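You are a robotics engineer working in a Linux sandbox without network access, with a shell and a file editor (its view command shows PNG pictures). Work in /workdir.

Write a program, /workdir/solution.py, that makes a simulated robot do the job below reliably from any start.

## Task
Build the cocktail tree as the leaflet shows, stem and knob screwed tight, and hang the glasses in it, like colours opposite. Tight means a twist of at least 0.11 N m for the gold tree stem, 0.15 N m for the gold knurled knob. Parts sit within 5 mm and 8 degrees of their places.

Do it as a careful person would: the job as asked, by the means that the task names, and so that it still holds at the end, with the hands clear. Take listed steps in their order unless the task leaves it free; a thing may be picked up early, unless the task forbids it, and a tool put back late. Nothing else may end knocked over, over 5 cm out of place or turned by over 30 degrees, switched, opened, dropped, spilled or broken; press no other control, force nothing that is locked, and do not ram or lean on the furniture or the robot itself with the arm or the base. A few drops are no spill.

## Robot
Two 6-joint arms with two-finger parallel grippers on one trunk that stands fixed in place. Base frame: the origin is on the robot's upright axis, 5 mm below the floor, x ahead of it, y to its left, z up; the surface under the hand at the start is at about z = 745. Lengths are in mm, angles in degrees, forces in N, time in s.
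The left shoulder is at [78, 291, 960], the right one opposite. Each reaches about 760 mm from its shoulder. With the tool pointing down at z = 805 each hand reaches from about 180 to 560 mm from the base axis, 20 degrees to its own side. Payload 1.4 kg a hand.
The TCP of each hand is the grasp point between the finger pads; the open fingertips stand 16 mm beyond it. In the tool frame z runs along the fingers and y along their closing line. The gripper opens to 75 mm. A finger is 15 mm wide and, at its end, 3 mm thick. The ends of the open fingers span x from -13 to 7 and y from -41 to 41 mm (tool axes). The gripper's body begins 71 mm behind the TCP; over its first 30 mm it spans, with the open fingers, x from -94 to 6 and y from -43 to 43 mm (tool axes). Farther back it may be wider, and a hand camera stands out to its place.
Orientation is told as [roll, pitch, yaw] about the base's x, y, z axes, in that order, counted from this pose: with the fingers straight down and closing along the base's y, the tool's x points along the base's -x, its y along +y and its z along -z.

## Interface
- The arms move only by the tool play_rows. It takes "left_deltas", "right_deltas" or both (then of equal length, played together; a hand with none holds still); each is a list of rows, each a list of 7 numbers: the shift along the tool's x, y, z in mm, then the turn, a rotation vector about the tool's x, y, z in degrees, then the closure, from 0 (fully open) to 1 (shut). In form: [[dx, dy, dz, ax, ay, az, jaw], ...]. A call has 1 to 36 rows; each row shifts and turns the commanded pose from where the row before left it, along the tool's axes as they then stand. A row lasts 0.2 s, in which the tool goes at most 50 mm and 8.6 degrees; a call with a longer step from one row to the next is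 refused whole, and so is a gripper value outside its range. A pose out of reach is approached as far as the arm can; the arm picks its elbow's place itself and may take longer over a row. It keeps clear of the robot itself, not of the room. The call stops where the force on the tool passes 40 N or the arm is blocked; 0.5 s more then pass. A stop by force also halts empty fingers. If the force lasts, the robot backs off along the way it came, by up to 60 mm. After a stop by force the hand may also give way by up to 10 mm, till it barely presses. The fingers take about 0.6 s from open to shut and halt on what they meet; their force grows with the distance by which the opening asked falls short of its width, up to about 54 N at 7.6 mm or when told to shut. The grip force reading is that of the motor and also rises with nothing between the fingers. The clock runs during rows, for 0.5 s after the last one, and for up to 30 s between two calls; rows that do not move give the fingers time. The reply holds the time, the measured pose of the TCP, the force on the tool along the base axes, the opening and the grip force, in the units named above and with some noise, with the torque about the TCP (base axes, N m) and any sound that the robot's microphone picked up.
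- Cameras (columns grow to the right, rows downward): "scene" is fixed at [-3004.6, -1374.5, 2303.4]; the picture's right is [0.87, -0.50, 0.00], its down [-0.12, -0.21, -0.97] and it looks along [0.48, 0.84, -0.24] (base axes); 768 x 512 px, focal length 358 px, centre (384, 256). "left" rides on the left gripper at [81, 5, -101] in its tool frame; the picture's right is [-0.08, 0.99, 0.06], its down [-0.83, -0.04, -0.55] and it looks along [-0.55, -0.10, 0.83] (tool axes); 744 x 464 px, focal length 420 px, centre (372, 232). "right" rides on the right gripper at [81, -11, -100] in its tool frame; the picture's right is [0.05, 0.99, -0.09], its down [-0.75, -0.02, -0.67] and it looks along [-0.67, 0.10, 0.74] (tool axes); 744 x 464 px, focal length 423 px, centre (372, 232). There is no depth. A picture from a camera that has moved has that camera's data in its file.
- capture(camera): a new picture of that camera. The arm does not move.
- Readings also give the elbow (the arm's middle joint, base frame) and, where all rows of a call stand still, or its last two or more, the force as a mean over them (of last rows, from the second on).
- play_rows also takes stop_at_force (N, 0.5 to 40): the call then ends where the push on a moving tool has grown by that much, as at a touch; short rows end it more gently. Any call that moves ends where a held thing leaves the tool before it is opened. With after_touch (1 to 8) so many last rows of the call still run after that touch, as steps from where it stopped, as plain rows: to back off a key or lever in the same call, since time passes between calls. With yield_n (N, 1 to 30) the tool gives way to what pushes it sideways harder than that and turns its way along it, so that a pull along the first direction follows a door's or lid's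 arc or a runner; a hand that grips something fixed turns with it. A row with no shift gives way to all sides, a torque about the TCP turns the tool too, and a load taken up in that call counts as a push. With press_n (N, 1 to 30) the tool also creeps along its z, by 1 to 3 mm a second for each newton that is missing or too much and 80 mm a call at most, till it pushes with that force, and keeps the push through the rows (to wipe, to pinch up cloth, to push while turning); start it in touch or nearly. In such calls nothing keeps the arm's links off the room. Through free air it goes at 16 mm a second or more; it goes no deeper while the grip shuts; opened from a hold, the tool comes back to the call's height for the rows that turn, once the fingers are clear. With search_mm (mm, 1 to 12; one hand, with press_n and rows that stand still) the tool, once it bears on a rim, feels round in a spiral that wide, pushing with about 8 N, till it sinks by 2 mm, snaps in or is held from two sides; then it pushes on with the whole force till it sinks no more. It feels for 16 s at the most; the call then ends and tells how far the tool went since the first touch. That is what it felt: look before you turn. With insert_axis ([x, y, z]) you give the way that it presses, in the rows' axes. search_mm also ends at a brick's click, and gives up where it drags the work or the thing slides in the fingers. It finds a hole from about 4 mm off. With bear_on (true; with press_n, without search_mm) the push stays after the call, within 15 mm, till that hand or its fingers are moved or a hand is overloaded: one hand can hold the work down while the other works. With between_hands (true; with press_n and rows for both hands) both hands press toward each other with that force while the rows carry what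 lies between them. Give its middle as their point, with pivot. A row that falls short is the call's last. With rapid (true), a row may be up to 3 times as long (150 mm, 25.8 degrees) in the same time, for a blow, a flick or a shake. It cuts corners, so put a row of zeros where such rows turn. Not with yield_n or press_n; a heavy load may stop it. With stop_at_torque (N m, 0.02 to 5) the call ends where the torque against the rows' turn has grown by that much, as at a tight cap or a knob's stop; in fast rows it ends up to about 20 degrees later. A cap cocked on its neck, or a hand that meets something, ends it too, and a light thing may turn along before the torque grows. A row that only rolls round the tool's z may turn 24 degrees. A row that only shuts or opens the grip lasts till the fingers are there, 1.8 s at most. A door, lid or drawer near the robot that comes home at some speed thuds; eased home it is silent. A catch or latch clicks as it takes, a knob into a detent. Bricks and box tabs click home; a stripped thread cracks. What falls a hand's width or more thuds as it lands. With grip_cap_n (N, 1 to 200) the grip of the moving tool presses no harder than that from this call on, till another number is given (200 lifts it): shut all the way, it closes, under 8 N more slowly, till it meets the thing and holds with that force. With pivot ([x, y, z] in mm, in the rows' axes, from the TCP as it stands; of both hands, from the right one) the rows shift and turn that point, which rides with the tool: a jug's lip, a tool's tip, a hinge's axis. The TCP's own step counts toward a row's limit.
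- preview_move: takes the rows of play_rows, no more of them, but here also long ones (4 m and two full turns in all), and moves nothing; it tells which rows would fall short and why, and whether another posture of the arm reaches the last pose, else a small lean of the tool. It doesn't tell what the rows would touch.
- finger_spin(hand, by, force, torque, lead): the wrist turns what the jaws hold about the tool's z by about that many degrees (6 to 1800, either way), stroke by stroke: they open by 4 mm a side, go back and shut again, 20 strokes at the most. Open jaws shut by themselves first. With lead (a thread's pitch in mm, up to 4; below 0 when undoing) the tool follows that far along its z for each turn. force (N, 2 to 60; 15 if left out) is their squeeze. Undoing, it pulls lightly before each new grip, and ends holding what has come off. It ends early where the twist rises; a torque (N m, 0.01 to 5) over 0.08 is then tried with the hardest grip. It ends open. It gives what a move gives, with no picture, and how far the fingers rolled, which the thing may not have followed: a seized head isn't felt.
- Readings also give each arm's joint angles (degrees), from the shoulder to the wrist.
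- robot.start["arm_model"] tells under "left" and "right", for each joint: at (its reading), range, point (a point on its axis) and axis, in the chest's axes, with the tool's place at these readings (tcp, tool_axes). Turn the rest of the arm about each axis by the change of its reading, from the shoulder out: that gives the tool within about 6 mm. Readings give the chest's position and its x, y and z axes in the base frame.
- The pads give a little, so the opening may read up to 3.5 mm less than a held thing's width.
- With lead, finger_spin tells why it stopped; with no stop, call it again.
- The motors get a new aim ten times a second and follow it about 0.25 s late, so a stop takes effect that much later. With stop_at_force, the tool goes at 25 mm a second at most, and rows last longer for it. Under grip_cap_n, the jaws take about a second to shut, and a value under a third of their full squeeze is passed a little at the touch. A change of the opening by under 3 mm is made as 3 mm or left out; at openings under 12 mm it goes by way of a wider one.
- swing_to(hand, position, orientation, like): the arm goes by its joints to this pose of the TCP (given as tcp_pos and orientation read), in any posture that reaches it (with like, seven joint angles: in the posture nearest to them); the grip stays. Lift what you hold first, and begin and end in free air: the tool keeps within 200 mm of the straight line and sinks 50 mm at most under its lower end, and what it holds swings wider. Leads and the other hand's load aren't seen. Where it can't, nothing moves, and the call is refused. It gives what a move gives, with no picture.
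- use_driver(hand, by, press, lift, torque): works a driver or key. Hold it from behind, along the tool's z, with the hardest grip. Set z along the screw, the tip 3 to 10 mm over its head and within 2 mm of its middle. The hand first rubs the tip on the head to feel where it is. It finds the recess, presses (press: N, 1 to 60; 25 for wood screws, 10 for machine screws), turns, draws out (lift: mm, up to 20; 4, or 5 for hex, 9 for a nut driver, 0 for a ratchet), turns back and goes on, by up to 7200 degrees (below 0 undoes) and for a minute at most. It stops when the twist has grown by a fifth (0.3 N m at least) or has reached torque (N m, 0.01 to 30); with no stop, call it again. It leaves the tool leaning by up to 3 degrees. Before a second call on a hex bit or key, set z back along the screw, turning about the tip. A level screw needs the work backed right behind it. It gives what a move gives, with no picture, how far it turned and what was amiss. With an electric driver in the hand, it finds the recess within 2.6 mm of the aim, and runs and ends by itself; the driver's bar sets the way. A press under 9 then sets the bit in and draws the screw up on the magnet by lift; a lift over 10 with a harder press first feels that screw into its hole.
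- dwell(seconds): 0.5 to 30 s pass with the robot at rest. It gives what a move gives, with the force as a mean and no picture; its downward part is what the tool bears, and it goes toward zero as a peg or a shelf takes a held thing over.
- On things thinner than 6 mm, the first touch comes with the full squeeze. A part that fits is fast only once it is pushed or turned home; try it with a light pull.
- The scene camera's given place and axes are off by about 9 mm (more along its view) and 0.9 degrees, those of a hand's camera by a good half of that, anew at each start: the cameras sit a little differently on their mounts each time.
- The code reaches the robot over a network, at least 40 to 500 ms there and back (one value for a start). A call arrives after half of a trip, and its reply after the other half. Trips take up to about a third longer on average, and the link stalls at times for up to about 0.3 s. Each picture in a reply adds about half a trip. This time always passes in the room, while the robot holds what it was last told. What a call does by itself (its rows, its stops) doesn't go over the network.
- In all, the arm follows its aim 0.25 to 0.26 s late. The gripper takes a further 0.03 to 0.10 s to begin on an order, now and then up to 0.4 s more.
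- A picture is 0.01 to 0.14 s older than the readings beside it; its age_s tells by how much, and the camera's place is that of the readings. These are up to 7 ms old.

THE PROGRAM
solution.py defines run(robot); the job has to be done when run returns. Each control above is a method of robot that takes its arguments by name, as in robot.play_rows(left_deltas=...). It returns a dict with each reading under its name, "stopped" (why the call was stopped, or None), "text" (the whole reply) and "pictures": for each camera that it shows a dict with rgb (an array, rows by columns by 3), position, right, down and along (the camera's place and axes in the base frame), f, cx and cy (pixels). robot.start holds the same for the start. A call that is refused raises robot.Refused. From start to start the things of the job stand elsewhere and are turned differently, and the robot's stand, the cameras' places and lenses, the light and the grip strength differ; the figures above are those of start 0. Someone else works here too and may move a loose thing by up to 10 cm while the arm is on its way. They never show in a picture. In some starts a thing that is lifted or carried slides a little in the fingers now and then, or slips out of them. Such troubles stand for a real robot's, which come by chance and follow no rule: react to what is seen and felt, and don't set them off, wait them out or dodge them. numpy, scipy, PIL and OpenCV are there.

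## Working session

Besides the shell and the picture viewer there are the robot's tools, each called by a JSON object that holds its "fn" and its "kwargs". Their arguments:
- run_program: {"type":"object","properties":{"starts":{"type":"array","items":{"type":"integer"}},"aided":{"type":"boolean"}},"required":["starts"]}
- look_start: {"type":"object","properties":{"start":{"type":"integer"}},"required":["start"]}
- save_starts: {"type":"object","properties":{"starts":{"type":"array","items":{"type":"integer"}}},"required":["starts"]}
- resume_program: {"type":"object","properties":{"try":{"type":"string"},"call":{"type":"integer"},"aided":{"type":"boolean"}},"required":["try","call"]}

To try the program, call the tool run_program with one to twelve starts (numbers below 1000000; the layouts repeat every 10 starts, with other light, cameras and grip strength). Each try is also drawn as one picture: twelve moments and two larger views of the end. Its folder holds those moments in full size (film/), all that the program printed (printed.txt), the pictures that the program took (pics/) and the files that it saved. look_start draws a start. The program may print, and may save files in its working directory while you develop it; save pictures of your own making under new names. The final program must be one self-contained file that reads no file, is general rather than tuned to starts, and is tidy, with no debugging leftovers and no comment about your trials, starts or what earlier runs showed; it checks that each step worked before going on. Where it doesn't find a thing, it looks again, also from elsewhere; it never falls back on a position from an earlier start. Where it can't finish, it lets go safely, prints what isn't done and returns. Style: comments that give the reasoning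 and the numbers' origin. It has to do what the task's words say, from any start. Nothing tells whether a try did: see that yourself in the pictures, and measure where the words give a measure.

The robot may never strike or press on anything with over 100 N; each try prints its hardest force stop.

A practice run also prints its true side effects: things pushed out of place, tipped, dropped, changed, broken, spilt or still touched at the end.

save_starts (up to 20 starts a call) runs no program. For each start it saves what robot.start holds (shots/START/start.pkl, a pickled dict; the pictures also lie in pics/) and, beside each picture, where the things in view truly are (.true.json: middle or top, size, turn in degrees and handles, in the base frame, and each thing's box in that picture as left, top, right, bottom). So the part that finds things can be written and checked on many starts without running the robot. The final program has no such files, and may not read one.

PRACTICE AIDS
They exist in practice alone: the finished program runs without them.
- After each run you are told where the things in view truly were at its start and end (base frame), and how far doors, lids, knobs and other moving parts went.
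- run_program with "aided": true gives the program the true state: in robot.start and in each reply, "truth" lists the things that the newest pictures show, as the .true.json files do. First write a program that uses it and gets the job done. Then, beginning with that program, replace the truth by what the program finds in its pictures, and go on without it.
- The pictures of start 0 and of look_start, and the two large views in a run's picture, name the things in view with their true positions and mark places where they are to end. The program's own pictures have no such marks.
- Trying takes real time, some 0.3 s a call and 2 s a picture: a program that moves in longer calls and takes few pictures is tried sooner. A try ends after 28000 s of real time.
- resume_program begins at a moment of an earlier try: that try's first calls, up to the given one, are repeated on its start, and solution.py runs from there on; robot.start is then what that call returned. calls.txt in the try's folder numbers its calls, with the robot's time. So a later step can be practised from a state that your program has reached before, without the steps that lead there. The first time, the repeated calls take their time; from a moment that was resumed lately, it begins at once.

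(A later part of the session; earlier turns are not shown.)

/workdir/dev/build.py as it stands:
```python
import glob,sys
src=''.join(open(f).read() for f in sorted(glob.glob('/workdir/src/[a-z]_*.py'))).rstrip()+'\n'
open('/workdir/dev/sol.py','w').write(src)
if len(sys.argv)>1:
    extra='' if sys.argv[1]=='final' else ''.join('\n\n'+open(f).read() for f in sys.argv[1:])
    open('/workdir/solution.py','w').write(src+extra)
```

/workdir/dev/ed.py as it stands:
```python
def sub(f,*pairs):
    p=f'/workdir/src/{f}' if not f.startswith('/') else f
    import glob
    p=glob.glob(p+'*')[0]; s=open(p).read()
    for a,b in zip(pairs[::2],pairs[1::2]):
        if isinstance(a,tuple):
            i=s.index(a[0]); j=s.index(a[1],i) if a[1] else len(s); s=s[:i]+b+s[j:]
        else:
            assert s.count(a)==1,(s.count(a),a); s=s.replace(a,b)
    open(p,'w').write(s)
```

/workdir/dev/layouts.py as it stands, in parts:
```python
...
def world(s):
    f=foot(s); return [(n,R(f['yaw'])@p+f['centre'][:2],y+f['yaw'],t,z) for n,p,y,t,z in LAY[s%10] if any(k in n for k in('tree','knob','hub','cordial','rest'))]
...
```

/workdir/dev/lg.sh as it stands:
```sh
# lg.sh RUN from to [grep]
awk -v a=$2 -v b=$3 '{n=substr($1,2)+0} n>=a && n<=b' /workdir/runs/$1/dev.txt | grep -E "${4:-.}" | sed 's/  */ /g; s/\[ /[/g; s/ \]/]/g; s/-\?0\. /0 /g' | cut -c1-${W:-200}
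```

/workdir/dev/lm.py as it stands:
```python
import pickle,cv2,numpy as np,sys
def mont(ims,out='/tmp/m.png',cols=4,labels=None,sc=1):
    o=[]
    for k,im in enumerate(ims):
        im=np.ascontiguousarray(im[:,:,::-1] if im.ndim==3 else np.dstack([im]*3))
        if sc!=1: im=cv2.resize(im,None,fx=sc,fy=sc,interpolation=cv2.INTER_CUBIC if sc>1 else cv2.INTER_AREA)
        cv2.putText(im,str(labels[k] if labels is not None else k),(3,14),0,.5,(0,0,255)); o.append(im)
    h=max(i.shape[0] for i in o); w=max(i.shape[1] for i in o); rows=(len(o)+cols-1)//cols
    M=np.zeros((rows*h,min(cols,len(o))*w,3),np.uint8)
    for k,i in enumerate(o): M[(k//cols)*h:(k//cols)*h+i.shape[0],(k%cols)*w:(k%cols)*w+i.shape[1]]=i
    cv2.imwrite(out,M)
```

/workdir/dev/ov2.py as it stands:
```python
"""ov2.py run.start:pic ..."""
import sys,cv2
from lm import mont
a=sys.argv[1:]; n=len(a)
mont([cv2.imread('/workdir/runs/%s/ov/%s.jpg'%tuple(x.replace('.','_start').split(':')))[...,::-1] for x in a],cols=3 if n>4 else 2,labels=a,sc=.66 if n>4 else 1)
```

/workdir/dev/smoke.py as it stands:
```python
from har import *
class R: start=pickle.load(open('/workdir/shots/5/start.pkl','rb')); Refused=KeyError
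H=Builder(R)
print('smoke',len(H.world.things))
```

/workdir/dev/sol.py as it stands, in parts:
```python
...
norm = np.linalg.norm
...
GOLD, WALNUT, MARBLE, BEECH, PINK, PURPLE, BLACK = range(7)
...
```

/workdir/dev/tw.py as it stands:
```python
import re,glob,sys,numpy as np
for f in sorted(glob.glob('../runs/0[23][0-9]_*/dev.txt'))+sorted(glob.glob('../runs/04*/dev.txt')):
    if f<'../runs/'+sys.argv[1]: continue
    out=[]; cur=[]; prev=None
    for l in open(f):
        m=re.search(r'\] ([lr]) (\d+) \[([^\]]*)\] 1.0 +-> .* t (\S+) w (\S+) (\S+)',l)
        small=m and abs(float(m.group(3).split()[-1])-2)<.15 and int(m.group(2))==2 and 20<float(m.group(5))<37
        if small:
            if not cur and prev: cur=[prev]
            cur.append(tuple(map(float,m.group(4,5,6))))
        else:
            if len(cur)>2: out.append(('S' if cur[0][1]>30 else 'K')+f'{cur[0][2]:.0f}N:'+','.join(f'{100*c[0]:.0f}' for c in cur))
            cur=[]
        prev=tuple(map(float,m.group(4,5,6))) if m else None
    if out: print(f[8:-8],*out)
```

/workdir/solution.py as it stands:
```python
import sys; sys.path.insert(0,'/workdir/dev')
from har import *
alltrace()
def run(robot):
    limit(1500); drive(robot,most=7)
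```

```bash
cd /workdir/dev; W=170 bash lg.sh 062_start153 150 245 '>>|##|PIC'; W=170 bash lg.sh 062_start131 733 750 '>>|##|PIC'; python3 tw.py 06 | tail -14
```

```text
[157 257] PIC 33 l 0.2s 4 foot[-8. -0.1 0 0 0 0.] s0.87/0.64; hub m1
[157 257] >> set_aside hub[587.6 295.7 803.9]
[157 257] >> fetch hub[587.6 295.7 803.9] 
[157 257] >> pick left hub[587.6 295.7 803.9] 
[159 261] PIC 34 l 0.3s 5 hub m2
[161 263] PIC 35 l 0.3s 6 hub[5.2 1. 0.8 -4.8 4.1 -6.7] s0.72/0.72
[163 266] PIC 36 l 0.3s 5 hub m1
[165 268] PIC 37 l 0.3s 5 hub m2
[165 268] ## TROUBLE the hub is not where it was ['set_aside:2217', 'fetch:2042', 'pick:1947', 'approach:1936']
[166 271] >> set_aside hub[593.7 297.8 805.]
[166 271] >> fetch hub[593.7 297.8 805.] 
[166 271] >> pick left hub[593.7 297.8 805.] 
[168 275] PIC 38 l 0.3s 7 GONE hub
[170 277] PIC 39 l 0.2s 7 
[170 277] ## TROUBLE the hub is not where it was ['set_aside:2217', 'fetch:2042', 'pick:1947', 'approach:1936']
[171 281] >> set_aside branch[679.5 300.8 769.]
[171 281] >> fetch branch[679.5 300.8 769.] 
[171 281] >> pick left branch[679.5 300.8 769.] 
[173 284] PIC 40 l 0.2s 6 
[184 297] ## TROUBLE the fingers did not close properly on the branch ['set_aside:2217', 'fetch:2042', 'pick:1952']
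[185 300] >> set_aside branch[679.7 300.6 768.9]
[185 300] >> fetch branch[679.7 300.6 768.9] 
[185 300] >> pick left branch[679.7 300.6 768.9] 
[187 303] PIC 41 l 0.7s 5 bran[9.6 20.3 0.3 -0.3 -0.1 14.1] s0.94/0.69
[189 305] PIC 42 l 0.2s 4 
[199 316] PIC 43 l 0.2s 3 HELD bran[1.2 1.4 0.2 -0.8 0.2 0.2] s0.90/0.77
[199 316] >> put_down left stop[424.9 -343.2 768.7][-0.1 0.2 1.] 
[201 324] PIC 44 l 0.2s 3 HELD bran[-0.1 -0.1 -0.1 0.1 -0.1 0.2] s0.95/0.82
[206 330] PIC 45 l 0.2s 3 
[206 330] >> set_aside knob[736.4 198.5 759.5]
[206 330] >> fetch knob[736.4 198.5 759.5] 
[206 330] >> make_way knob[736.4 198.5 759.5]
[206 330] >> look_anew knob[736.4 198.5 759.5]
[208 337] PIC 46 l 0.1s 2 
[208 337] >> push left knob[736.3 198.6 759.5]
[210 358] PIC 47 l 0.1s 2 
[219 377] PIC 48 l 0.2s 2 knob[33.8 -7.3 0 0 0 2.] s0.87/0.87
[219 377] >> set_aside knob[704.7 204.7 759.7]
[219 377] >> fetch knob[704.7 204.7 759.7] 
[219 377] >> make_way knob[704.7 204.7 759.7]
[219 377] >> look_anew knob[704.7 204.7 759.7]
[221 383] PIC 49 l 0.1s 3 
[221 383] >> push left knob[704.5 204.8 759.7]
[223 405] PIC 50 l 0.1s 2 
[233 424] PIC 51 l 0.2s 3 knob[-13.6 -3.2 0 0 0 0.4] s0.79/0.79
[233 424] >> set_aside knob[633.7 190.5 759.5]
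[233 424] >> fetch knob[633.7 190.5 759.5] 
[233 424] >> pick left knob[633.7 190.5 759.5] 
[236 434] PIC 52 l 0.2s 1 knob[5.3 -5.5 0 -0.1 0 1.2] s1.00/1.00
[240 439] ## TROUBLE a pose is out of the left arm's reach ['set_aside:2217', 'fetch:2042', 'pick:1947', 'approach:1941', 'move:1404', 'line:1395']
[241 442] >> set_aside knob[639.5 184.9 759.5]
[241 442] >> fetch knob[639.5 184.9 759.5] 
[241 442] >> pick left knob[639.5 184.9 759.5] 
[244 452] PIC 53 l 0.2s 3 rest[4.8 -2.5 0 0 0 -0.5] s0.88/0.26
[734 1181] PIC 122 r 0.3s 9 
[735 1181] PIC 123 l 0.3s 8 
[735 1181] >> verify 
[735 1181] >> fetch branch[722.1 329.5 753.8] 
[735 1181] >> pick left branch[722.1 329.5 753.8] 
[739 1190] PIC 124 l 0.6s 1 bran m1
[741 1193] PIC 125 l 0.5s 1 bran m2
[741 1193] ## TROUBLE the branch is not where it was ['fit:2486', 'fetch:2042', 'pick:1947', 'approach:1936']
[742 1196] >> look_anew branch[722.1 329.6 753.8]
[744 1198] PIC 126 l 0.6s 2 bran[-0.9 3. 1.8 -35. 12.5 -14.7] s0.74/0.73
[744 1198] >> fetch branch[711.8 314.3 762.7] 
[744 1198] >> pick left branch[711.8 314.3 762.7] 
[746 1204] PIC 127 l 0.4s 2 bran[4.5 1.5 -4.2 -0.3 0.2 0.2] s0.61/0.61
```

```bash
cd /workdir/dev; grep -n "hub" ../runs/062_start153/dev.txt | grep PIC | cut -c1-250 | head; python3 ov2.py 062.153:33 062.153:35 062.153:40 062.131:124 062.131:125 062.131:126
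```

```text
2:[0 0] PIC 2 r 0.4s 3 NEW pink[ 647.2 -362.1  780.3]; NEW purp[ 422.8 -129.3  780.3]; NEW hub[ 479.6 -240.4  756.3]
7:[4 8] PIC 3 l 0.7s 3 NEW foot[707.6  20.8 763.6]; NEW hub[592.3 280.1 789.5]; NEW bran[506.5 174.3 748.3]
11:[8 17] PIC 4 r 1.6s 7 bran[ 2.  7.  0.  0. -0.  1.] unseen; pink[  7.6 -13.3   0.   -0.   -0.   -0. ] s0.97/0.51; purp[13.6 -5.2  0.   0.   0.   0. ] s0.97/0.97; hub[10.  -7.1  0.1 -0.1 -0.1 -2.2] s1.00/1.00; foot[ 7.8 10.   0.   0.1 -0.   0. ] s0
26:[20 40] PIC 9 l 0.8s 5 hub[-9.1  7.  12.2 -1.8 -1.8  0.6] s0.46/0.20; bran[-4.1  0.3  2.6  0.3  1.   1. ] s0.87/0.79; NEW rest[694.7 340.6 756.5]
43:[32 66] PIC 13 l 0.3s 4 hub m1
48:[37 72] PIC 14 l 0.3s 4 hub m1; HELD bran[ 0.1 -0.9  0.6 -1.  -0.4  0.1] s0.86/0.33
51:[39 78] PIC 15 l 0.2s 2 hub m1; HELD bran[-0.1 -0.   0.2 -0.1 -0.   0.1] s0.87/0.30
56:[44 84] PIC 16 l 0.2s 2 hub m1
62:[46 89] PIC 17 l 0.2s 5 hub m1
72:[56 100] PIC 18 l 0.3s 4 hub m1; HELD bran[-0.8 -0.5  0.6 -0.6 -0.7 -0.2] s0.75/0.35
```

View /tmp/m.png

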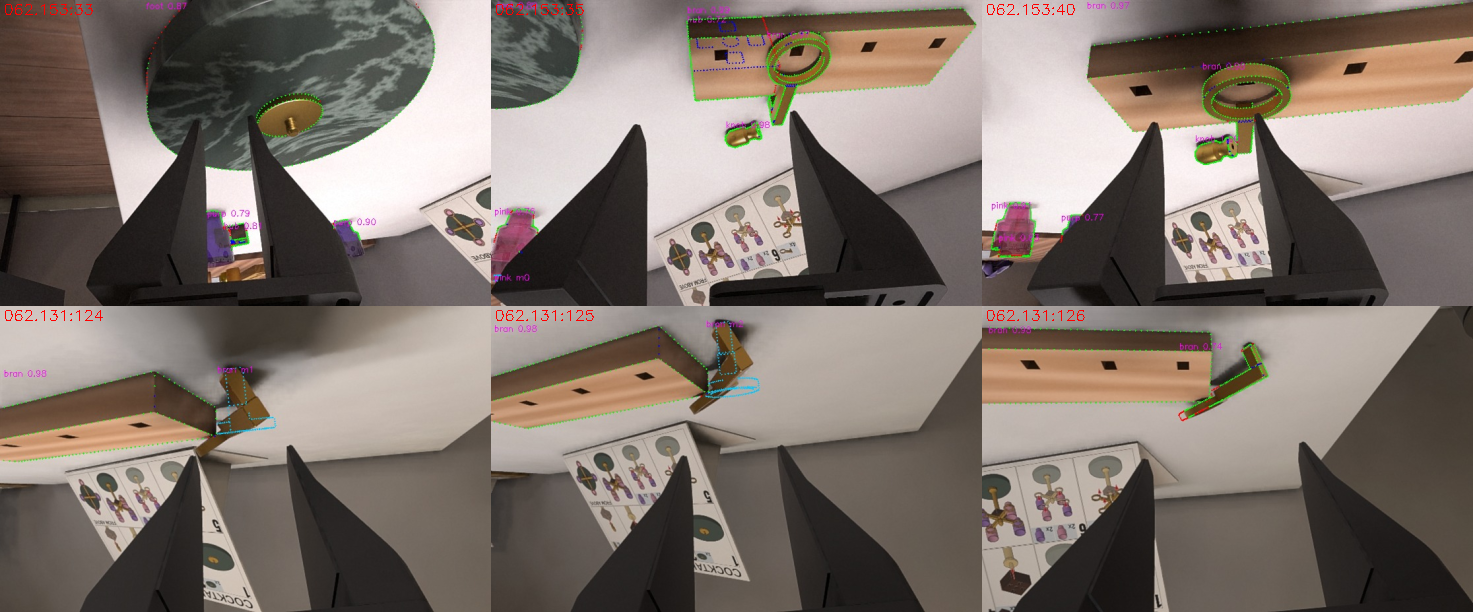

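```bash
cd /workdir/dev; cat > e1.py <<'E'
from ed import sub
sub('i_hand','''        # Glare can hide a thing from the nearing hand. It has then been missed and found again at the very same place.
        glaring = self.lost_at is not None and norm(thing.middle - self.lost_at) < 3 and not thing.misses
''','''        # Glare can hide gold from the nearing hand. It has then been missed and found again at the very same place.
        found_again = self.lost_at is not None and norm(thing.middle - self.lost_at) < 3 and not thing.misses
''','''            if thing.seen_in != self.world.pictures and not glaring:
''','''            glares = found_again and thing.kind.colour == GOLD and thing in self.world.things
            if thing.seen_in != self.world.pictures and not glares:
''')
E
python3 e1.py; python3 build.py; python3 smoke.py; cat tw.py; python3 tw.py 062; python3 tw.py 061
```

```text
smoke 3
import re,glob,sys,numpy as np
for f in sorted(glob.glob('../runs/0[23][0-9]_*/dev.txt'))+sorted(glob.glob('../runs/04*/dev.txt')):
    if f<'../runs/'+sys.argv[1]: continue
    out=[]; cur=[]; prev=None
    for l in open(f):
        m=re.search(r'\] ([lr]) (\d+) \[([^\]]*)\] 1.0 +-> .* t (\S+) w (\S+) (\S+)',l)
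        small=m and abs(float(m.group(3).split()[-1])-2)<.15 and int(m.group(2))==2 and 20<float(m.group(5))<37
        if small:
            if not cur and prev: cur=[prev]
            cur.append(tuple(map(float,m.group(4,5,6))))
        else:
            if len(cur)>2: out.append(('S' if cur[0][1]>30 else 'K')+f'{cur[0][2]:.0f}N:'+','.join(f'{100*c[0]:.0f}' for c in cur))
            cur=[]
        prev=tuple(map(float,m.group(4,5,6))) if m else None
    if out: print(f[8:-8],*out)
```

{"fn": "run_program", "kwargs": {"starts": [154,103,176,178], "aided": true}}

```text
start 154: the program ran to its end; ended at 1183 s after 799 calls; force stops 0; side effects: none; picture: runs/063_start154/film.png
truly, at the start (base frame, mm): marble tree foot middle [522.0, 205.0, 767.0], turned -112.0 degrees; walnut hub middle [378.0, 53.0, 760.0], turned -167.0 degrees; gold tree branch middle [505.0, 630.0, 768.0], turned -71.0 degrees; purple cordial glass middle [637.0, -103.0, 784.0], turned -51.0 degrees; gold tree branch middle [548.0, 534.0, 768.0], turned -12.0 degrees; pink cordial glass middle [617.0, -5.0, 784.0], turned 7.0 degrees; gold tree branch middle [377.0, 384.0, 752.0], turned 74.0 degrees; purple cordial glass middle [286.0, -119.0, 784.0], turned 84.0 degrees; gold tree branch middle [547.0, 471.0, 763.0], turned -176.0 degrees; pink cordial glass middle [430.0, -231.0, 784.0], turned 95.0 degrees; gold tree stem middle [659.0, 319.0, 766.0], turned 94.0 degrees; gold knurled knob middle [522.0, 77.0, 758.0], turned -38.0 degrees; beech branch rest middle [509.0, 508.0, 759.0], turned -102.0 degrees
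truly, at the end (base frame, mm): marble tree foot middle [471.0, 208.0, 767.0], turned -112.0 degrees; walnut hub middle [471.0, 208.0, 910.0], turned -148.0 degrees; gold tree branch middle [434.0, 267.0, 918.0], turned 122.0 degrees; purple cordial glass middle [386.0, 155.0, 943.0], turned -20.0 degrees; gold tree branch middle [412.0, 171.0, 918.0], turned -148.0 degrees; pink cordial glass middle [418.0, 293.0, 943.0], turned 22.0 degrees; gold tree branch middle [530.0, 245.0, 918.0], turned 33.0 degrees; purple cordial glass middle [556.0, 263.0, 943.0], turned -177.0 degrees; gold tree branch middle [508.0, 149.0, 918.0], turned -57.0 degrees; pink cordial glass middle [526.0, 122.0, 943.0], turned -175.0 degrees; gold tree stem middle [471.0, 208.0, 855.0], turned -36.0 degrees; gold knurled knob middle [471.0, 208.0, 945.0], turned -63.0 degrees; beech branch rest middle [508.0, 508.0, 759.0], turned -102.0 degrees; wooden muddler middle [342.0, -681.0, 809.0], turned -94.0 degrees
228 Setback: the left arm was stopped on its way: stopped in row 4 (left hand): the held thing left the tool; the commanded pose is now the measured one.
267 Setback: the left arm was stopped on its way: stopped in row 4 (left hand): the held thing left the tool; the commanded pose is now the measured one.
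621 Setback: the left arm was stopped on its way: stopped in row 1 (left hand): the held thing left the tool; the commanded pose is now the measured one.
The tree is built and the glasses hang in it.
[799] END 11 pics 165 cpu 88

start 103: the program ran to its end; ended at 1487 s after 859 calls; force stops 0; side effects: none; picture: runs/063_start103/film.png
truly, at the start (base frame, mm): marble tree foot middle [666.0, 75.0, 763.0], turned -59.0 degrees; walnut hub middle [439.0, -200.0, 756.0], turned -72.0 degrees; gold tree branch middle [464.0, 81.0, 748.0], turned -76.0 degrees; purple cordial glass middle [386.0, -88.0, 780.0], turned -106.0 degrees; gold tree branch middle [638.0, 342.0, 764.0], turned 133.0 degrees; pink cordial glass middle [603.0, -327.0, 780.0], turned 121.0 degrees; gold tree branch middle [498.0, 455.0, 748.0], turned 56.0 degrees; purple cordial glass middle [696.0, -242.0, 780.0], turned -161.0 degrees; gold tree branch middle [468.0, 229.0, 748.0], turned -46.0 degrees; pink cordial glass middle [576.0, -165.0, 780.0], turned -164.0 degrees; gold tree stem middle [549.0, -24.0, 761.0], turned 110.0 degrees; gold knurled knob middle [693.0, 239.0, 754.0], turned 69.0 degrees; beech branch rest middle [653.0, 377.0, 755.0], turned -134.0 degrees; wooden muddler middle [455.0, -798.0, 805.0], turned -94.0 degrees
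truly, at the end (base frame, mm): marble tree foot middle [453.0, 135.0, 763.0], turned -80.0 degrees; walnut hub middle [453.0, 135.0, 906.0], turned -62.0 degrees; gold tree branch middle [485.0, 74.0, 914.0], turned -62.0 degrees; purple cordial glass middle [500.0, 46.0, 939.0], turned -108.0 degrees; gold tree branch middle [421.0, 197.0, 914.0], turned 118.0 degrees; pink cordial glass middle [365.0, 89.0, 939.0], turned -180.0 degrees; gold tree branch middle [392.0, 103.0, 914.0], turned -152.0 degrees; purple cordial glass middle [406.0, 226.0, 939.0], turned -179.0 degrees; gold tree branch middle [514.0, 168.0, 914.0], turned 28.0 degrees; pink cordial glass middle [542.0, 183.0, 939.0], turned 166.0 degrees; gold tree stem middle [453.0, 135.0, 851.0], turned -114.0 degrees; gold knurled knob middle [453.0, 135.0, 941.0], turned -4.0 degrees
348 Setback: the left arm was stopped on its way: stopped in row 4 (left hand): the held thing left the tool; the commanded pose is now the measured one.
457 Setback: the knob does not sit in its place.
The tree is built and the glasses hang in it.
[859] END 11 pics 158 cpu 125

start 176: the program ran to its end; ended at 1578 s after 822 calls; force stops 0; side effects: none; picture: runs/063_start176/film.png
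truly, at the start (base frame, mm): marble tree foot middle [493.0, -29.0, 761.0], turned -70.0 degrees; walnut hub middle [321.0, -246.0, 753.0], turned -5.0 degrees; gold tree branch middle [365.0, 289.0, 759.0], turned -81.0 degrees; purple cordial glass middle [405.0, -407.0, 777.0], turned -23.0 degrees; gold tree branch middle [495.0, 424.0, 745.0], turned -135.0 degrees; pink cordial glass middle [616.0, -246.0, 777.0], turned -58.0 degrees; gold tree branch middle [567.0, 177.0, 745.0], turned 129.0 degrees; purple cordial glass middle [511.0, -233.0, 777.0], turned 163.0 degrees; gold tree branch middle [252.0, 193.0, 745.0], turned 180.0 degrees; pink cordial glass middle [497.0, -419.0, 777.0], turned -35.0 degrees; gold tree stem middle [302.0, -20.0, 759.0], turned 118.0 degrees; gold knurled knob middle [297.0, -152.0, 752.0], turned -67.0 degrees; beech branch rest middle [411.0, 233.0, 752.0], turned -105.0 degrees
truly, at the end (base frame, mm): marble tree foot middle [422.0, -117.0, 761.0], turned -70.0 degrees; walnut hub middle [422.0, -117.0, 903.0], turned -107.0 degrees; gold tree branch middle [402.0, -183.0, 912.0], turned -107.0 degrees; purple cordial glass middle [518.0, -146.0, 937.0], turned -38.0 degrees; gold tree branch middle [443.0, -51.0, 912.0], turned 73.0 degrees; pink cordial glass middle [393.0, -212.0, 937.0], turned -165.0 degrees; gold tree branch middle [356.0, -96.0, 912.0], turned 163.0 degrees; purple cordial glass middle [327.0, -86.0, 937.0], turned -122.0 degrees; gold tree branch middle [489.0, -138.0, 912.0], turned -17.0 degrees; pink cordial glass middle [452.0, -20.0, 937.0], turned -66.0 degrees; gold tree stem middle [422.0, -117.0, 848.0], turned 145.0 degrees; gold knurled knob middle [422.0, -117.0, 939.0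], turned 118.0 degrees; beech branch rest middle [411.0, 233.0, 752.0], turned -105.0 degrees
24 Setback: the stem is not where it was.
570 Setback: the left hand was held up by something.
The tree is built and the glasses hang in it.
[822] END 11 pics 163 cpu 93

start 178: the program ran to its end; ended at 2503 s after 1438 calls; force stops 0; side effects: none; picture: runs/063_start178/film.png
truly, at the start (base frame, mm): marble tree foot middle [664.0, 77.0, 763.0], turned -79.0 degrees; walnut hub middle [857.0, -115.0, 756.0], turned 60.0 degrees; gold tree branch middle [619.0, 423.0, 764.0], turned -150.0 degrees; purple cordial glass middle [693.0, -125.0, 780.0], turned -10.0 degrees; gold tree branch middle [766.0, 276.0, 748.0], turned 100.0 degrees; pink cordial glass middle [507.0, -111.0, 780.0], turned 68.0 degrees; gold tree branch middle [486.0, 217.0, 748.0], turned -88.0 degrees; purple cordial glass middle [834.0, -11.0, 780.0], turned 65.0 degrees; gold tree branch middle [659.0, 272.0, 764.0], turned 162.0 degrees; pink cordial glass middle [678.0, -272.0, 780.0], turned 55.0 degrees; gold tree stem middle [901.0, -302.0, 762.0], turned 142.0 degrees; gold knurled knob middle [488.0, 90.0, 754.0], turned -97.0 degrees; beech branch rest middle [624.0, 393.0, 755.0], turned -67.0 degrees
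truly, at the end (base frame, mm): marble tree foot middle [461.0, 198.0, 763.0], turned -82.0 degrees; purple cordial glass middle [548.0, 250.0, 939.0], turned 48.0 degrees; gold tree branch middle [497.0, 138.0, 914.0], turned -59.0 degrees; purple cordial glass middle [375.0, 147.0, 939.0], turned -68.0 degrees; gold tree branch middle [402.0, 162.0, 914.0], turned -149.0 degrees; pink cordial glass middle [514.0, 113.0, 939.0], turned 146.0 degrees; gold knurled knob middle [461.0, 198.0, 941.0], turned -138.0 degrees
The tree is built and the glasses hang in it.
[1438] END 11 pics 307 cpu 386
```

```bash
cd /workdir/dev; sed -i "s#runs/04\*/dev#runs/0[4-9]*/dev#" tw.py; python3 tw.py 060 | cut -c1-200; W=170 bash lg.sh 063_start103 340 520 '>>|##|PIC' | cut -c1-150
```

```text
060_start118 S17N:20,25,30
060_start119 S19N:25,39,43 K50N:26,28,46
060_start206 S20N:25,36,24 K60N:29,37,47
061_start120 S18N:24,24,18,25,32,31
061_start123 S19N:31,19,13,17,17,27,27,26 K57N:22,18,19,27,17,30,35,35
061_start124 S19N:24,17,26,30,30 K60N:25,21,33,40
061_start128 S18N:23,21,36 K58N:40,40,44
062_start153 S20N:34,28,22 K57N:29,21,27,28,40
062_start30 K54N:30,25,36
062_start44 S19N:34,28,38 K60N:26,20,24,36,44
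063_start103 S17N:21,37,37 K57N:19,20,20,25,24,32,21,24,20,25,15,35,25,33
063_start176 S19N:36,27,21
063_start178 S18N:28,30,22 K58N:32,16,22,30,46
[340 622] PIC 57 l 0.3s 9 
[347 631] PIC 58 l 0.4s 8 HELD knob[-0.7 -0.1 -1. 0.3 -0.3 0.3] s0.85/0.75
[347 631] >> put_down left stop[380 620 744.3][0 0 1.] 
[348 634] ## TROUBLE the left arm was stopped on its way: stopped in row 4 (left hand): the held thing left the tool; the commanded pose is now the me
[351 640] PIC 59 l 0.3s 10 
[353 643] PIC 60 l 0.9s 6 bran m1; NEW knob[605.3 433.7 755.3]
[353 643] >> look_anew branch[378. 460.3 749.4]
[355 650] PIC 61 l 0.2s 4 
[355 650] >> fetch knob[605. 433.8 755.4] 
[355 650] >> pick left knob[605. 433.8 755.4] 
[357 656] PIC 62 l 0.3s 9 
[367 669] PIC 63 l 0.4s 10 rest[4.9 -3.2 0 0 0 -1.] s0.90/0.76; HELD knob[-1.1 0.4 0.5 -0.4 -1. -0.4] s0.86/0.68
[367 669] >> put_down left stop[380 620 744.1][0 0 1.] 
[369 677] PIC 64 l 0.7s 3 HELD knob[-0.5 0.1 0.6 0 0.1 -0.] s0.95/0.80
[375 685] PIC 65 l 0.7s 3 
[375 685] >> pick left knob[381.6 621.8 766.7] 
[377 692] PIC 66 l 0.6s 5 
[385 703] PIC 67 l 0.8s 4 HELD knob[-0.3 0.2 -0.9 -0.6 0.9 -0.] s0.82/0.55
[390 715] PIC 68 r 0.4s 5 
[391 715] PIC 69 l 0.5s 8 HELD knob[0.1 0 -0.2 0.2 -0.2 -0.] s0.95/0.61
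[392 715] PIC 70 r 0.3s 6 
[394 720] ## steer 2.8 True
[396 723] ## press ('knob', 0) [-0.5 -0.4 12.2 0.4 -0.3] -> [-0.4 -1.1 6.6 -0.9 0.1] True
[397 723] PIC 71 l 0.4s 8 HELD knob[0.1 0.2 -0.5 -0.4 0.1 0.] s0.94/0.50
[398 723] PIC 72 r 0.3s 5 
[412 753] ## run_down 7.3 0
[420 768] ## run_down 9.6 0
[431 786] ## run_down 9.8 0
[442 804] ## run_down 9.2 0
[449 815] PIC 73 l 1.0s 8 hub[0 0 0 -0.1 0 6.4] s0.92/0.88; foot[4.3 -8.2 0 0 0 -0.] s0.84/0.31; knob[-0.3 -0.1 4.2 0.2 -0.5 0.] s0.98/0.71
[449 815] >> verify 
[449 815] >> look_anew knob[457.7 149.1 946.6]
[455 828] PIC 74 l 0.3s 6 
[455 828] >> look_anew knob[457.7 148.9 946.9]
[457 832] PIC 75 l 0.2s 6 
[457 832] ## TROUBLE the knob does not sit in its place ['screw:2549', 'verify:2480']
[460 839] PIC 76 l 0.3s 7 
[475 862] ## run_down 6.4 0
[487 883] ## run_down 6.6 0
[495 897] ## run_down 9.6 0
[503 910] ## run_down 9.0 0
[514 928] ## run_down 9.2 0
```

```bash
cd /workdir/dev; W=250 bash lg.sh 063_start103 412 448 | sed -E 's/\] ([lr]) ([0-9]+) \[[^]]* ([-0-9.]+)\] ([01]\.[0-9]*) *(\{.*\})? *->/ \2 \3 \4/' | cut -c1-130; W=170 bash lg.sh 063_start103 514 640 '>>|##' | cut -c1-100 | head -14; grep -h "run_down" ../runs/06[0-3]*/dev.txt | awk '{n[int($5)]++} END{for(k=0;k<14;k++) printf "%d:%d ",k,n[k]}'
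```

```text
[412 753 4 20. 1.0 [460.6 140.3 957.6] [3.6 -2.9 -110.8] F [10.8 -4.5 3.1] t 0.03 w 21.6 56.8 
[412 753] ## run_down 7.3 0
[413 755 1 0. 0.39 [460.4 139.6 956.8] [3.6 -3.1 -110.9] F [0.2 0.9 0.8] t 0.03 w 45.6 0.0 
[414 758 13 -180. 0.39 [457.3 146.3 958.8] [-2.6 1. 69.2] F [7.8 -1.9 1.9] t -0.05 w 45.6 0.0 
[415 760 2 0. 1.0 [462.4 145. 958.8] [-3.6 1. 69.8] F [2.3 -1.1 0.2] t 0.03 w 21.4 56.5 
[416 762 4 20.1 1.0 [463.2 141.6 958.5] [-4.5 -0.3 50.4] F [11.4 -3.4 3.8] t 0.11 w 21.4 56.9 
[417 763 4 20. 1.0 [464.2 142.5 957.1] [-3.9 -2. 30.3] F [-7.7 0.7 0.3] t 0.09 w 21.4 57.1 
[418 765 4 20. 1.0 [465.1 139.5 958.] [-3.7 -3.9 10.3] F [9.4 -5.3 1.6] t 0.07 w 21.6 57.1 
[419 766 4 20. 1.0 [465.6 138.3 957.6] [-2.8 -5.6 -9.6] F [4.1 -2.7 2.3] t 0.06 w 21.6 57.2 
[420 768 4 20. 1.0 [465. 136.3 957.5] [-1.5 -6.4 -30.] F [4.1 -2.8 -0.3] t 0.07 w 21.4 57.2 
[420 768] ## run_down 9.6 0
[421 769 1 0. 0.39 [461.8 138.9 957.5] [-1.3 -5.3 -30.7] F [-1.7 -0.4 -0.1] t 0.02 w 45.4 0.1 
[422 771 8 -100.1 0.39 [456.9 143.9 958.2] [-2.3 0.9 69.1] F [7.6 -0.9 1.8] t -0.07 w 45.4 0.0 
[423 773 2 0. 1.0 [462. 143.9 957.1] [-3.4 1.2 69.2] F [0.3 -2. 0.3] t -0.03 w 21.4 57.2 
[424 774 4 19.9 1.0 [462.7 144. 956.5] [-4.1 0.1 51.] F [0.4 -1.5 -0.4] t 0.09 w 21.4 57.2 
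[425 776 4 20. 1.0 [464.1 141.4 956.3] [-4.3 -1.5 30.9] F [7.7 -3.5 3.] t 0.05 w 21.4 57.3 
[426 778 4 20. 1.0 [463.8 139.3 955.9] [-3.9 -3.3 10.2] F [7. -3.8 1.5] t 0.14 w 21.6 56.8 
[427 779 4 20. 1.0 [464.6 138.5 955.7] [-2.9 -5.2 -9.8] F [-9.1 1. -0.3] t 0.1 w 21.6 56.7 
[428 781 4 20. 1.0 [463.8 136.6 955.5] [-1.6 -6. -30.1] F [-8.2 0.9 0.] t 0.07 w 21.4 56.9 
[429 782 4 20. 1.0 [462.5 135.8 955.5] [-0.5 -5.9 -50.2] F [3.3 -4.1 1.8] t 0.1 w 21.4 57.2 
[430 784 4 20. 1.0 [460.5 134.9 954.9] [0.9 -5.7 -70.5] F [-4. 0.8 -0.7] t 0.1 w 21.4 57.2 
[431 786 4 20. 1.0 [459.5 134. 955.6] [2.5 -5.2 -90.6] F [6.3 -4.6 3.5] t 0.06 w 21.4 56.8 
[431 786] ## run_down 9.8 0
[432 787 1 0. 0.39 [459.4 132.7 955.3] [2.6 -5.5 -90.6] F [-0.2 0.5 -0.2] t 0.0 w 45.4 0.1 
[433 790 12 -160.1 0.39 [457.8 144.4 957.1] [-2.5 0.9 69.1] F [8.6 -2.9 2.1] t -0.08 w 45.4 0.0 
[434 792 2 0. 1.0 [461.8 143.8 957.] [-3.5 1. 69.7] F [1.9 -1.3 0.6] t -0.04 w 21.4 56.6 
[435 793 4 20. 1.0 [462.7 143.2 956.3] [-4.1 0.2 50.9] F [1.7 -2.3 0.] t 0.13 w 21.6 57.0 
[436 795 4 20. 1.0 [462.9 142.3 955.7] [-4.1 -1.6 31.1] F [-1.3 -1.6 -0.2] t 0.07 w 21.6 57.7 
[437 796 4 20. 1.0 [464.1 140.8 955.1] [-3.7 -3.3 10.7] F [-9.4 0.1 -0.5] t 0.1 w 21.6 56.8 
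[438 798 4 20. 1.0 [464.2 138.3 955.2] [-2.9 -5.1 -9.8] F [-9.8 1.5 -0.1] t 0.1 w 21.6 57.3 
[439 800 4 20. 1.0 [463.4 136.8 955.1] [-1.5 -6.1 -30.1] F [5.3 -2.8 0.9] t 0.06 w 21.6 57.1 
[440 801 4 20. 1.0 [462.3 135.5 954.8] [-0.6 -5.6 -50.1] F [-5.9 1.7 0.] t 0.07 w 21.6 57.0 
[441 803 4 20. 1.0 [461. 135.2 955.1] [0.8 -5.7 -70.4] F [7. -7.1 2.3] t 0.09 w 21.4 57.4 
[442 804 4 20. 1.0 [459.3 134.6 955.1] [2.4 -5.2 -90.8] F [4.8 -4.7 2.8] t 0.07 w 21.4 57.0 
[442 804] ## run_down 9.2 0
[443 806 1 0. 0.39 [459.2 132.3 954.6] [2.4 -5.5 -91.] F [-0.5 -0.5 0.4] t 0.0 w 45.4 0.0 
[444 810 12 -160.5 0.39 [454.8 158.8 961.4] [-2.6 1.9 69.2] F [-4.9 0.5 -1.9] t -0.08 w 45.4 0.0 
[445 811 2 0. 0.39 [456.2 161. 962.5] [-2.7 1.7 69.7] F [-5.9 1.1 -2.9] t -0.07 w 45.4 0.1 
[446 812 2 0. 0.39 [456.7 161.5 962.3] [-2.9 1.4 69.6] F [3.7 -1.6 1.2] t 0.0 w 45.4 0.1 
[447 814 1 0. 0.21 [455.8 161.5 961.9] [-2.9 1.4 69.5] F [0.6 -1.1 0.4] t 0.0 w 59.5 0.1 
[448 815 4 0.1 0.21 [457.8 162.7 997.6] [-6. 1. 69.7] F [4.8 -1.8 1.3] t 0.01 w 59.5 0.2 
[514 928] ## run_down 9.2 0
[523 945] ## run_down 9.6 0
[532 960] ## run_down 9.6 0
[542 976] ## run_down 10.2 0
[554 995] ## run_down 8.6 0
[563 1011] ## run_down 9.0 0
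[582 1037] ## run_down 6.8 0.24
[586 1042] >> verify 
[586 1042] >> look_anew knob[449.1 142.9 944.2]
[590 1048] >> fetch branch[377.5 460.1 748.7] 
[590 1048] >> pick left branch[377.5 460.1 748.7] 
[609 1081] ## steer 0.6 True
[611 1084] ## press ('branch', 3) [0.6 -0.2 24. 0.1 0.2] -> [0.8 -0.3 0.3 0.1 0.1] True
[618 1090] >> verify 
0:85 1:116 2:66 3:24 4:6 5:4 6:5 7:3 8:2 9:11 10:1 11:0 12:0 13:0 
```

```bash
cd /workdir/dev; python3 build.py final; python3 smoke.py; rm -rf src_064; cp -r ../src src_064; awk 'length>120' ../solution.py | wc -l; wc -l ../solution.py; grep -nE "open\(['\"]|pickle|import os|import sys|truth" ../solution.py; md5sum ../solution.py
```

```text
smoke 3
0
2687 ../solution.py
bcf5b7f071c590026d8073105c149789  ../solution.py
```

{"fn": "run_program", "kwargs": {"starts": [208,209,210,211], "aided": false}}

```text
start 208: the program ran to its end; ended at 1293 s after 692 calls; force stops 0; side effects: none; picture: runs/064_start208/film.png
truly, at the start (base frame, mm): marble tree foot middle [465.0, 58.0, 761.0], turned -79.0 degrees; walnut hub middle [658.0, -134.0, 754.0], turned 60.0 degrees; gold tree branch middle [419.0, 403.0, 762.0], turned -150.0 degrees; purple cordial glass middle [494.0, -144.0, 778.0], turned -10.0 degrees; gold tree branch middle [567.0, 256.0, 746.0], turned 100.0 degrees; pink cordial glass middle [307.0, -130.0, 778.0], turned 68.0 degrees; gold tree branch middle [287.0, 198.0, 746.0], turned -88.0 degrees; purple cordial glass middle [635.0, -30.0, 778.0], turned 65.0 degrees; gold tree branch middle [460.0, 253.0, 762.0], turned 162.0 degrees; pink cordial glass middle [479.0, -291.0, 778.0], turned 55.0 degrees; gold tree stem middle [702.0, -321.0, 760.0], turned 142.0 degrees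; gold knurled knob middle [289.0, 71.0, 752.0], turned -97.0 degrees; beech branch rest middle [425.0, 374.0, 753.0], turned -67.0 degrees
truly, at the end (base frame, mm): marble tree foot middle [427.0, 131.0, 761.0], turned -75.0 degrees; walnut hub middle [427.0, 131.0, 904.0], turned 20.0 degrees; gold tree branch middle [451.0, 66.0, 912.0], turned -70.0 degrees; purple cordial glass middle [462.0, 37.0, 937.0], turned 72.0 degrees; gold tree branch middle [362.0, 107.0, 912.0], turned -160.0 degrees; pink cordial glass middle [522.0, 166.0, 937.0], turned 148.0 degrees; gold tree branch middle [492.0, 155.0, 912.0], turned 20.0 degrees; purple cordial glass middle [394.0, 226.0, 937.0], turned 85.0 degrees; gold tree branch middle [404.0, 196.0, 912.0], turned 110.0 degrees; pink cordial glass middle [332.0, 97.0, 937.0], turned -165.0 degrees; gold tree stem middle [427.0, 131.0, 849.0], turned 104.0 degrees; gold knurled knob middle [427.0, 131.0, 939.0], turned -95.0 degrees; beech branch rest middle [425.0, 374.0, 753.0], turned -67.0 degrees
The tree is built and the glasses hang in it.

start 209: the program ran to its end; ended at 1060 s after 730 calls; force stops 0; side effects: none; picture: runs/064_start209/film.png
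truly, at the start (base frame, mm): marble tree foot middle [553.0, 147.0, 762.0], turned -89.0 degrees; walnut hub middle [349.0, -51.0, 755.0], turned 132.0 degrees; gold tree branch middle [416.0, 554.0, 747.0], turned -168.0 degrees; purple cordial glass middle [638.0, -31.0, 779.0], turned -3.0 degrees; gold tree branch middle [424.0, 407.0, 761.0], turned 28.0 degrees; pink cordial glass middle [336.0, -161.0, 779.0], turned -112.0 degrees; gold tree branch middle [352.0, 120.0, 747.0], turned -36.0 degrees; purple cordial glass middle [549.0, -21.0, 779.0], turned 83.0 degrees; gold tree branch middle [610.0, 353.0, 747.0], turned 47.0 degrees; pink cordial glass middle [405.0, -225.0, 779.0], turned -94.0 degrees; gold tree stem middle [480.0, -130.0, 760.0], turned -94.0 degrees; gold knurled knob middle [354.0, 210.0, 753.0], turned -11.0 degrees; beech branch rest middle [504.0, 403.0, 754.0], turned -117.0 degrees
truly, at the end (base frame, mm): marble tree foot middle [377.0, 82.0, 762.0], turned -71.0 degrees; walnut hub middle [377.0, 83.0, 905.0], turned 102.0 degrees; gold tree branch middle [363.0, 151.0, 913.0], turned 102.0 degrees; purple cordial glass middle [357.0, 182.0, 938.0], turned -24.0 degrees; gold tree branch middle [391.0, 15.0, 913.0], turned -78.0 degrees; pink cordial glass middle [477.0, 104.0, 938.0], turned -42.0 degrees; gold tree branch middle [445.0, 97.0, 913.0], turned 12.0 degrees; purple cordial glass middle [398.0, -15.0, 938.0], turned 2.0 degrees; gold tree branch middle [309.0, 69.0, 913.0], turned -168.0 degrees; pink cordial glass middle [278.0, 62.0, 938.0], turned 100.0 degrees; gold tree stem middle [377.0, 82.0, 850.0], turned 135.0 degrees; gold knurled knob middle [377.0, 82.0, 940.0], turned 35.0 degrees
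The tree is built and the glasses hang in it.

start 210: the program ran to its end; ended at 1206 s after 824 calls; force stops 0; side effects: none; picture: runs/064_start210/film.png
truly, at the start (base frame, mm): marble tree foot middle [541.0, 213.0, 764.0], turned -94.0 degrees; walnut hub middle [380.0, 171.0, 757.0], turned -78.0 degrees; gold tree branch middle [572.0, 603.0, 749.0], turned -54.0 degrees; purple cordial glass middle [571.0, -64.0, 781.0], turned -68.0 degrees; gold tree branch middle [525.0, 436.0, 765.0], turned -171.0 degrees; pink cordial glass middle [635.0, -7.0, 781.0], turned -173.0 degrees; gold tree branch middle [363.0, 284.0, 749.0], turned 171.0 degrees; purple cordial glass middle [713.0, -88.0, 781.0], turned -73.0 degrees; gold tree branch middle [537.0, 347.0, 765.0], turned 8.0 degrees; pink cordial glass middle [668.0, -230.0, 781.0], turned -35.0 degrees; gold tree stem middle [549.0, 58.0, 763.0], turned 25.0 degrees; gold knurled knob middle [288.0, 84.0, 755.0], turned 24.0 degrees; beech branch rest middle [491.0, 441.0, 756.0], turned -82.0 degrees
truly, at the end (base frame, mm): marble tree foot middle [452.0, 157.0, 764.0], turned -106.0 degrees; walnut hub middle [452.0, 157.0, 907.0], turned -157.0 degrees; gold tree branch middle [388.0, 131.0, 916.0], turned -157.0 degrees; purple cordial glass middle [545.0, 196.0, 940.0], turned -104.0 degrees; gold tree branch middle [425.0, 221.0, 916.0], turned 113.0 degrees; pink cordial glass middle [413.0, 251.0, 940.0], turned 165.0 degrees; gold tree branch middle [516.0, 185.0, 916.0], turned 23.0 degrees; purple cordial glass middle [360.0, 119.0, 941.0], turned 28.0 degrees; gold tree branch middle [479.0, 94.0, 916.0], turned -67.0 degrees; pink cordial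 glass middle [491.0, 65.0, 941.0], turned 1.0 degrees; gold tree stem middle [452.0, 157.0, 852.0], turned 42.0 degrees; gold knurled knob middle [452.0, 157.0, 943.0], turned 44.0 degrees; beech branch rest middle [491.0, 441.0, 756.0], turned -82.0 degrees
Setback: the knob is not where it was.
The tree is built and the glasses hang in it.

start 211: the program ran to its end; ended at 1352 s after 839 calls; force stops 0; side effects: none; picture: runs/064_start211/film.png
truly, at the start (base frame, mm): marble tree foot middle [541.0, -76.0, 756.0], turned -83.0 degrees; walnut hub middle [419.0, -465.0, 749.0], turned 64.0 degrees; gold tree branch middle [329.0, 20.0, 741.0], turned -166.0 degrees; purple cordial glass middle [569.0, -301.0, 773.0], turned -115.0 degrees; gold tree branch middle [383.0, 188.0, 741.0], turned -103.0 degrees; pink cordial glass middle [550.0, -406.0, 773.0], turned 10.0 degrees; gold tree branch middle [561.0, 189.0, 755.0], turned -104.0 degrees; purple cordial glass middle [545.0, -537.0, 773.0], turned 93.0 degrees; gold tree branch middle [515.0, 304.0, 747.0], turned -39.0 degrees; pink cordial glass middle [323.0, -144.0, 773.0], turned 165.0 degrees; gold tree stem middle [382.0, -115.0, 755.0], turned 99.0 degrees; gold knurled knob middle [362.0, -320.0, 747.0], turned 28.0 degrees; beech branch rest middle [505.0, 166.0, 748.0], turned -92.0 degrees
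truly, at the end (base frame, mm): marble tree foot middle [449.0, -205.0, 756.0], turned -82.0 degrees; walnut hub middle [449.0, -205.0, 899.0], turned -31.0 degrees; gold tree branch middle [485.0, -145.0, 908.0], turned 59.0 degrees; purple cordial glass middle [501.0, -118.0, 933.0], turned -133.0 degrees; gold tree branch middle [509.0, -241.0, 908.0], turned -31.0 degrees; pink cordial glass middle [363.0, -152.0, 932.0], turned 112.0 degrees; gold tree branch middle [390.0, -169.0, 908.0], turned 149.0 degrees; purple cordial glass middle [398.0, -290.0, 933.0], turned 30.0 degrees; gold tree branch middle [414.0, -265.0, 908.0], turned -121.0 degrees; pink cordial glass middle [536.0, -258.0, 932.0], turned -56.0 degrees; gold tree stem middle [449.0, -205.0, 844.0], turned -92.0 degrees; gold knurled knob middle [449.0, -205.0, 935.0], turned -50.0 degrees
Setback: the left hand was held up by something.
Setback: the fingers did not close properly on the branch.
Setback: the branch cannot be taken as planned.
The tree is built and the glasses hang in it.
```

```bash
cd /workdir && md5sum solution.py && wc -l solution.py && ls runs | tail -8
```

```text
bcf5b7f071c590026d8073105c149789  solution.py
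2687 solution.py
063_start103
063_start154
063_start176
063_start178
064_start208
064_start209
064_start210
064_start211
```

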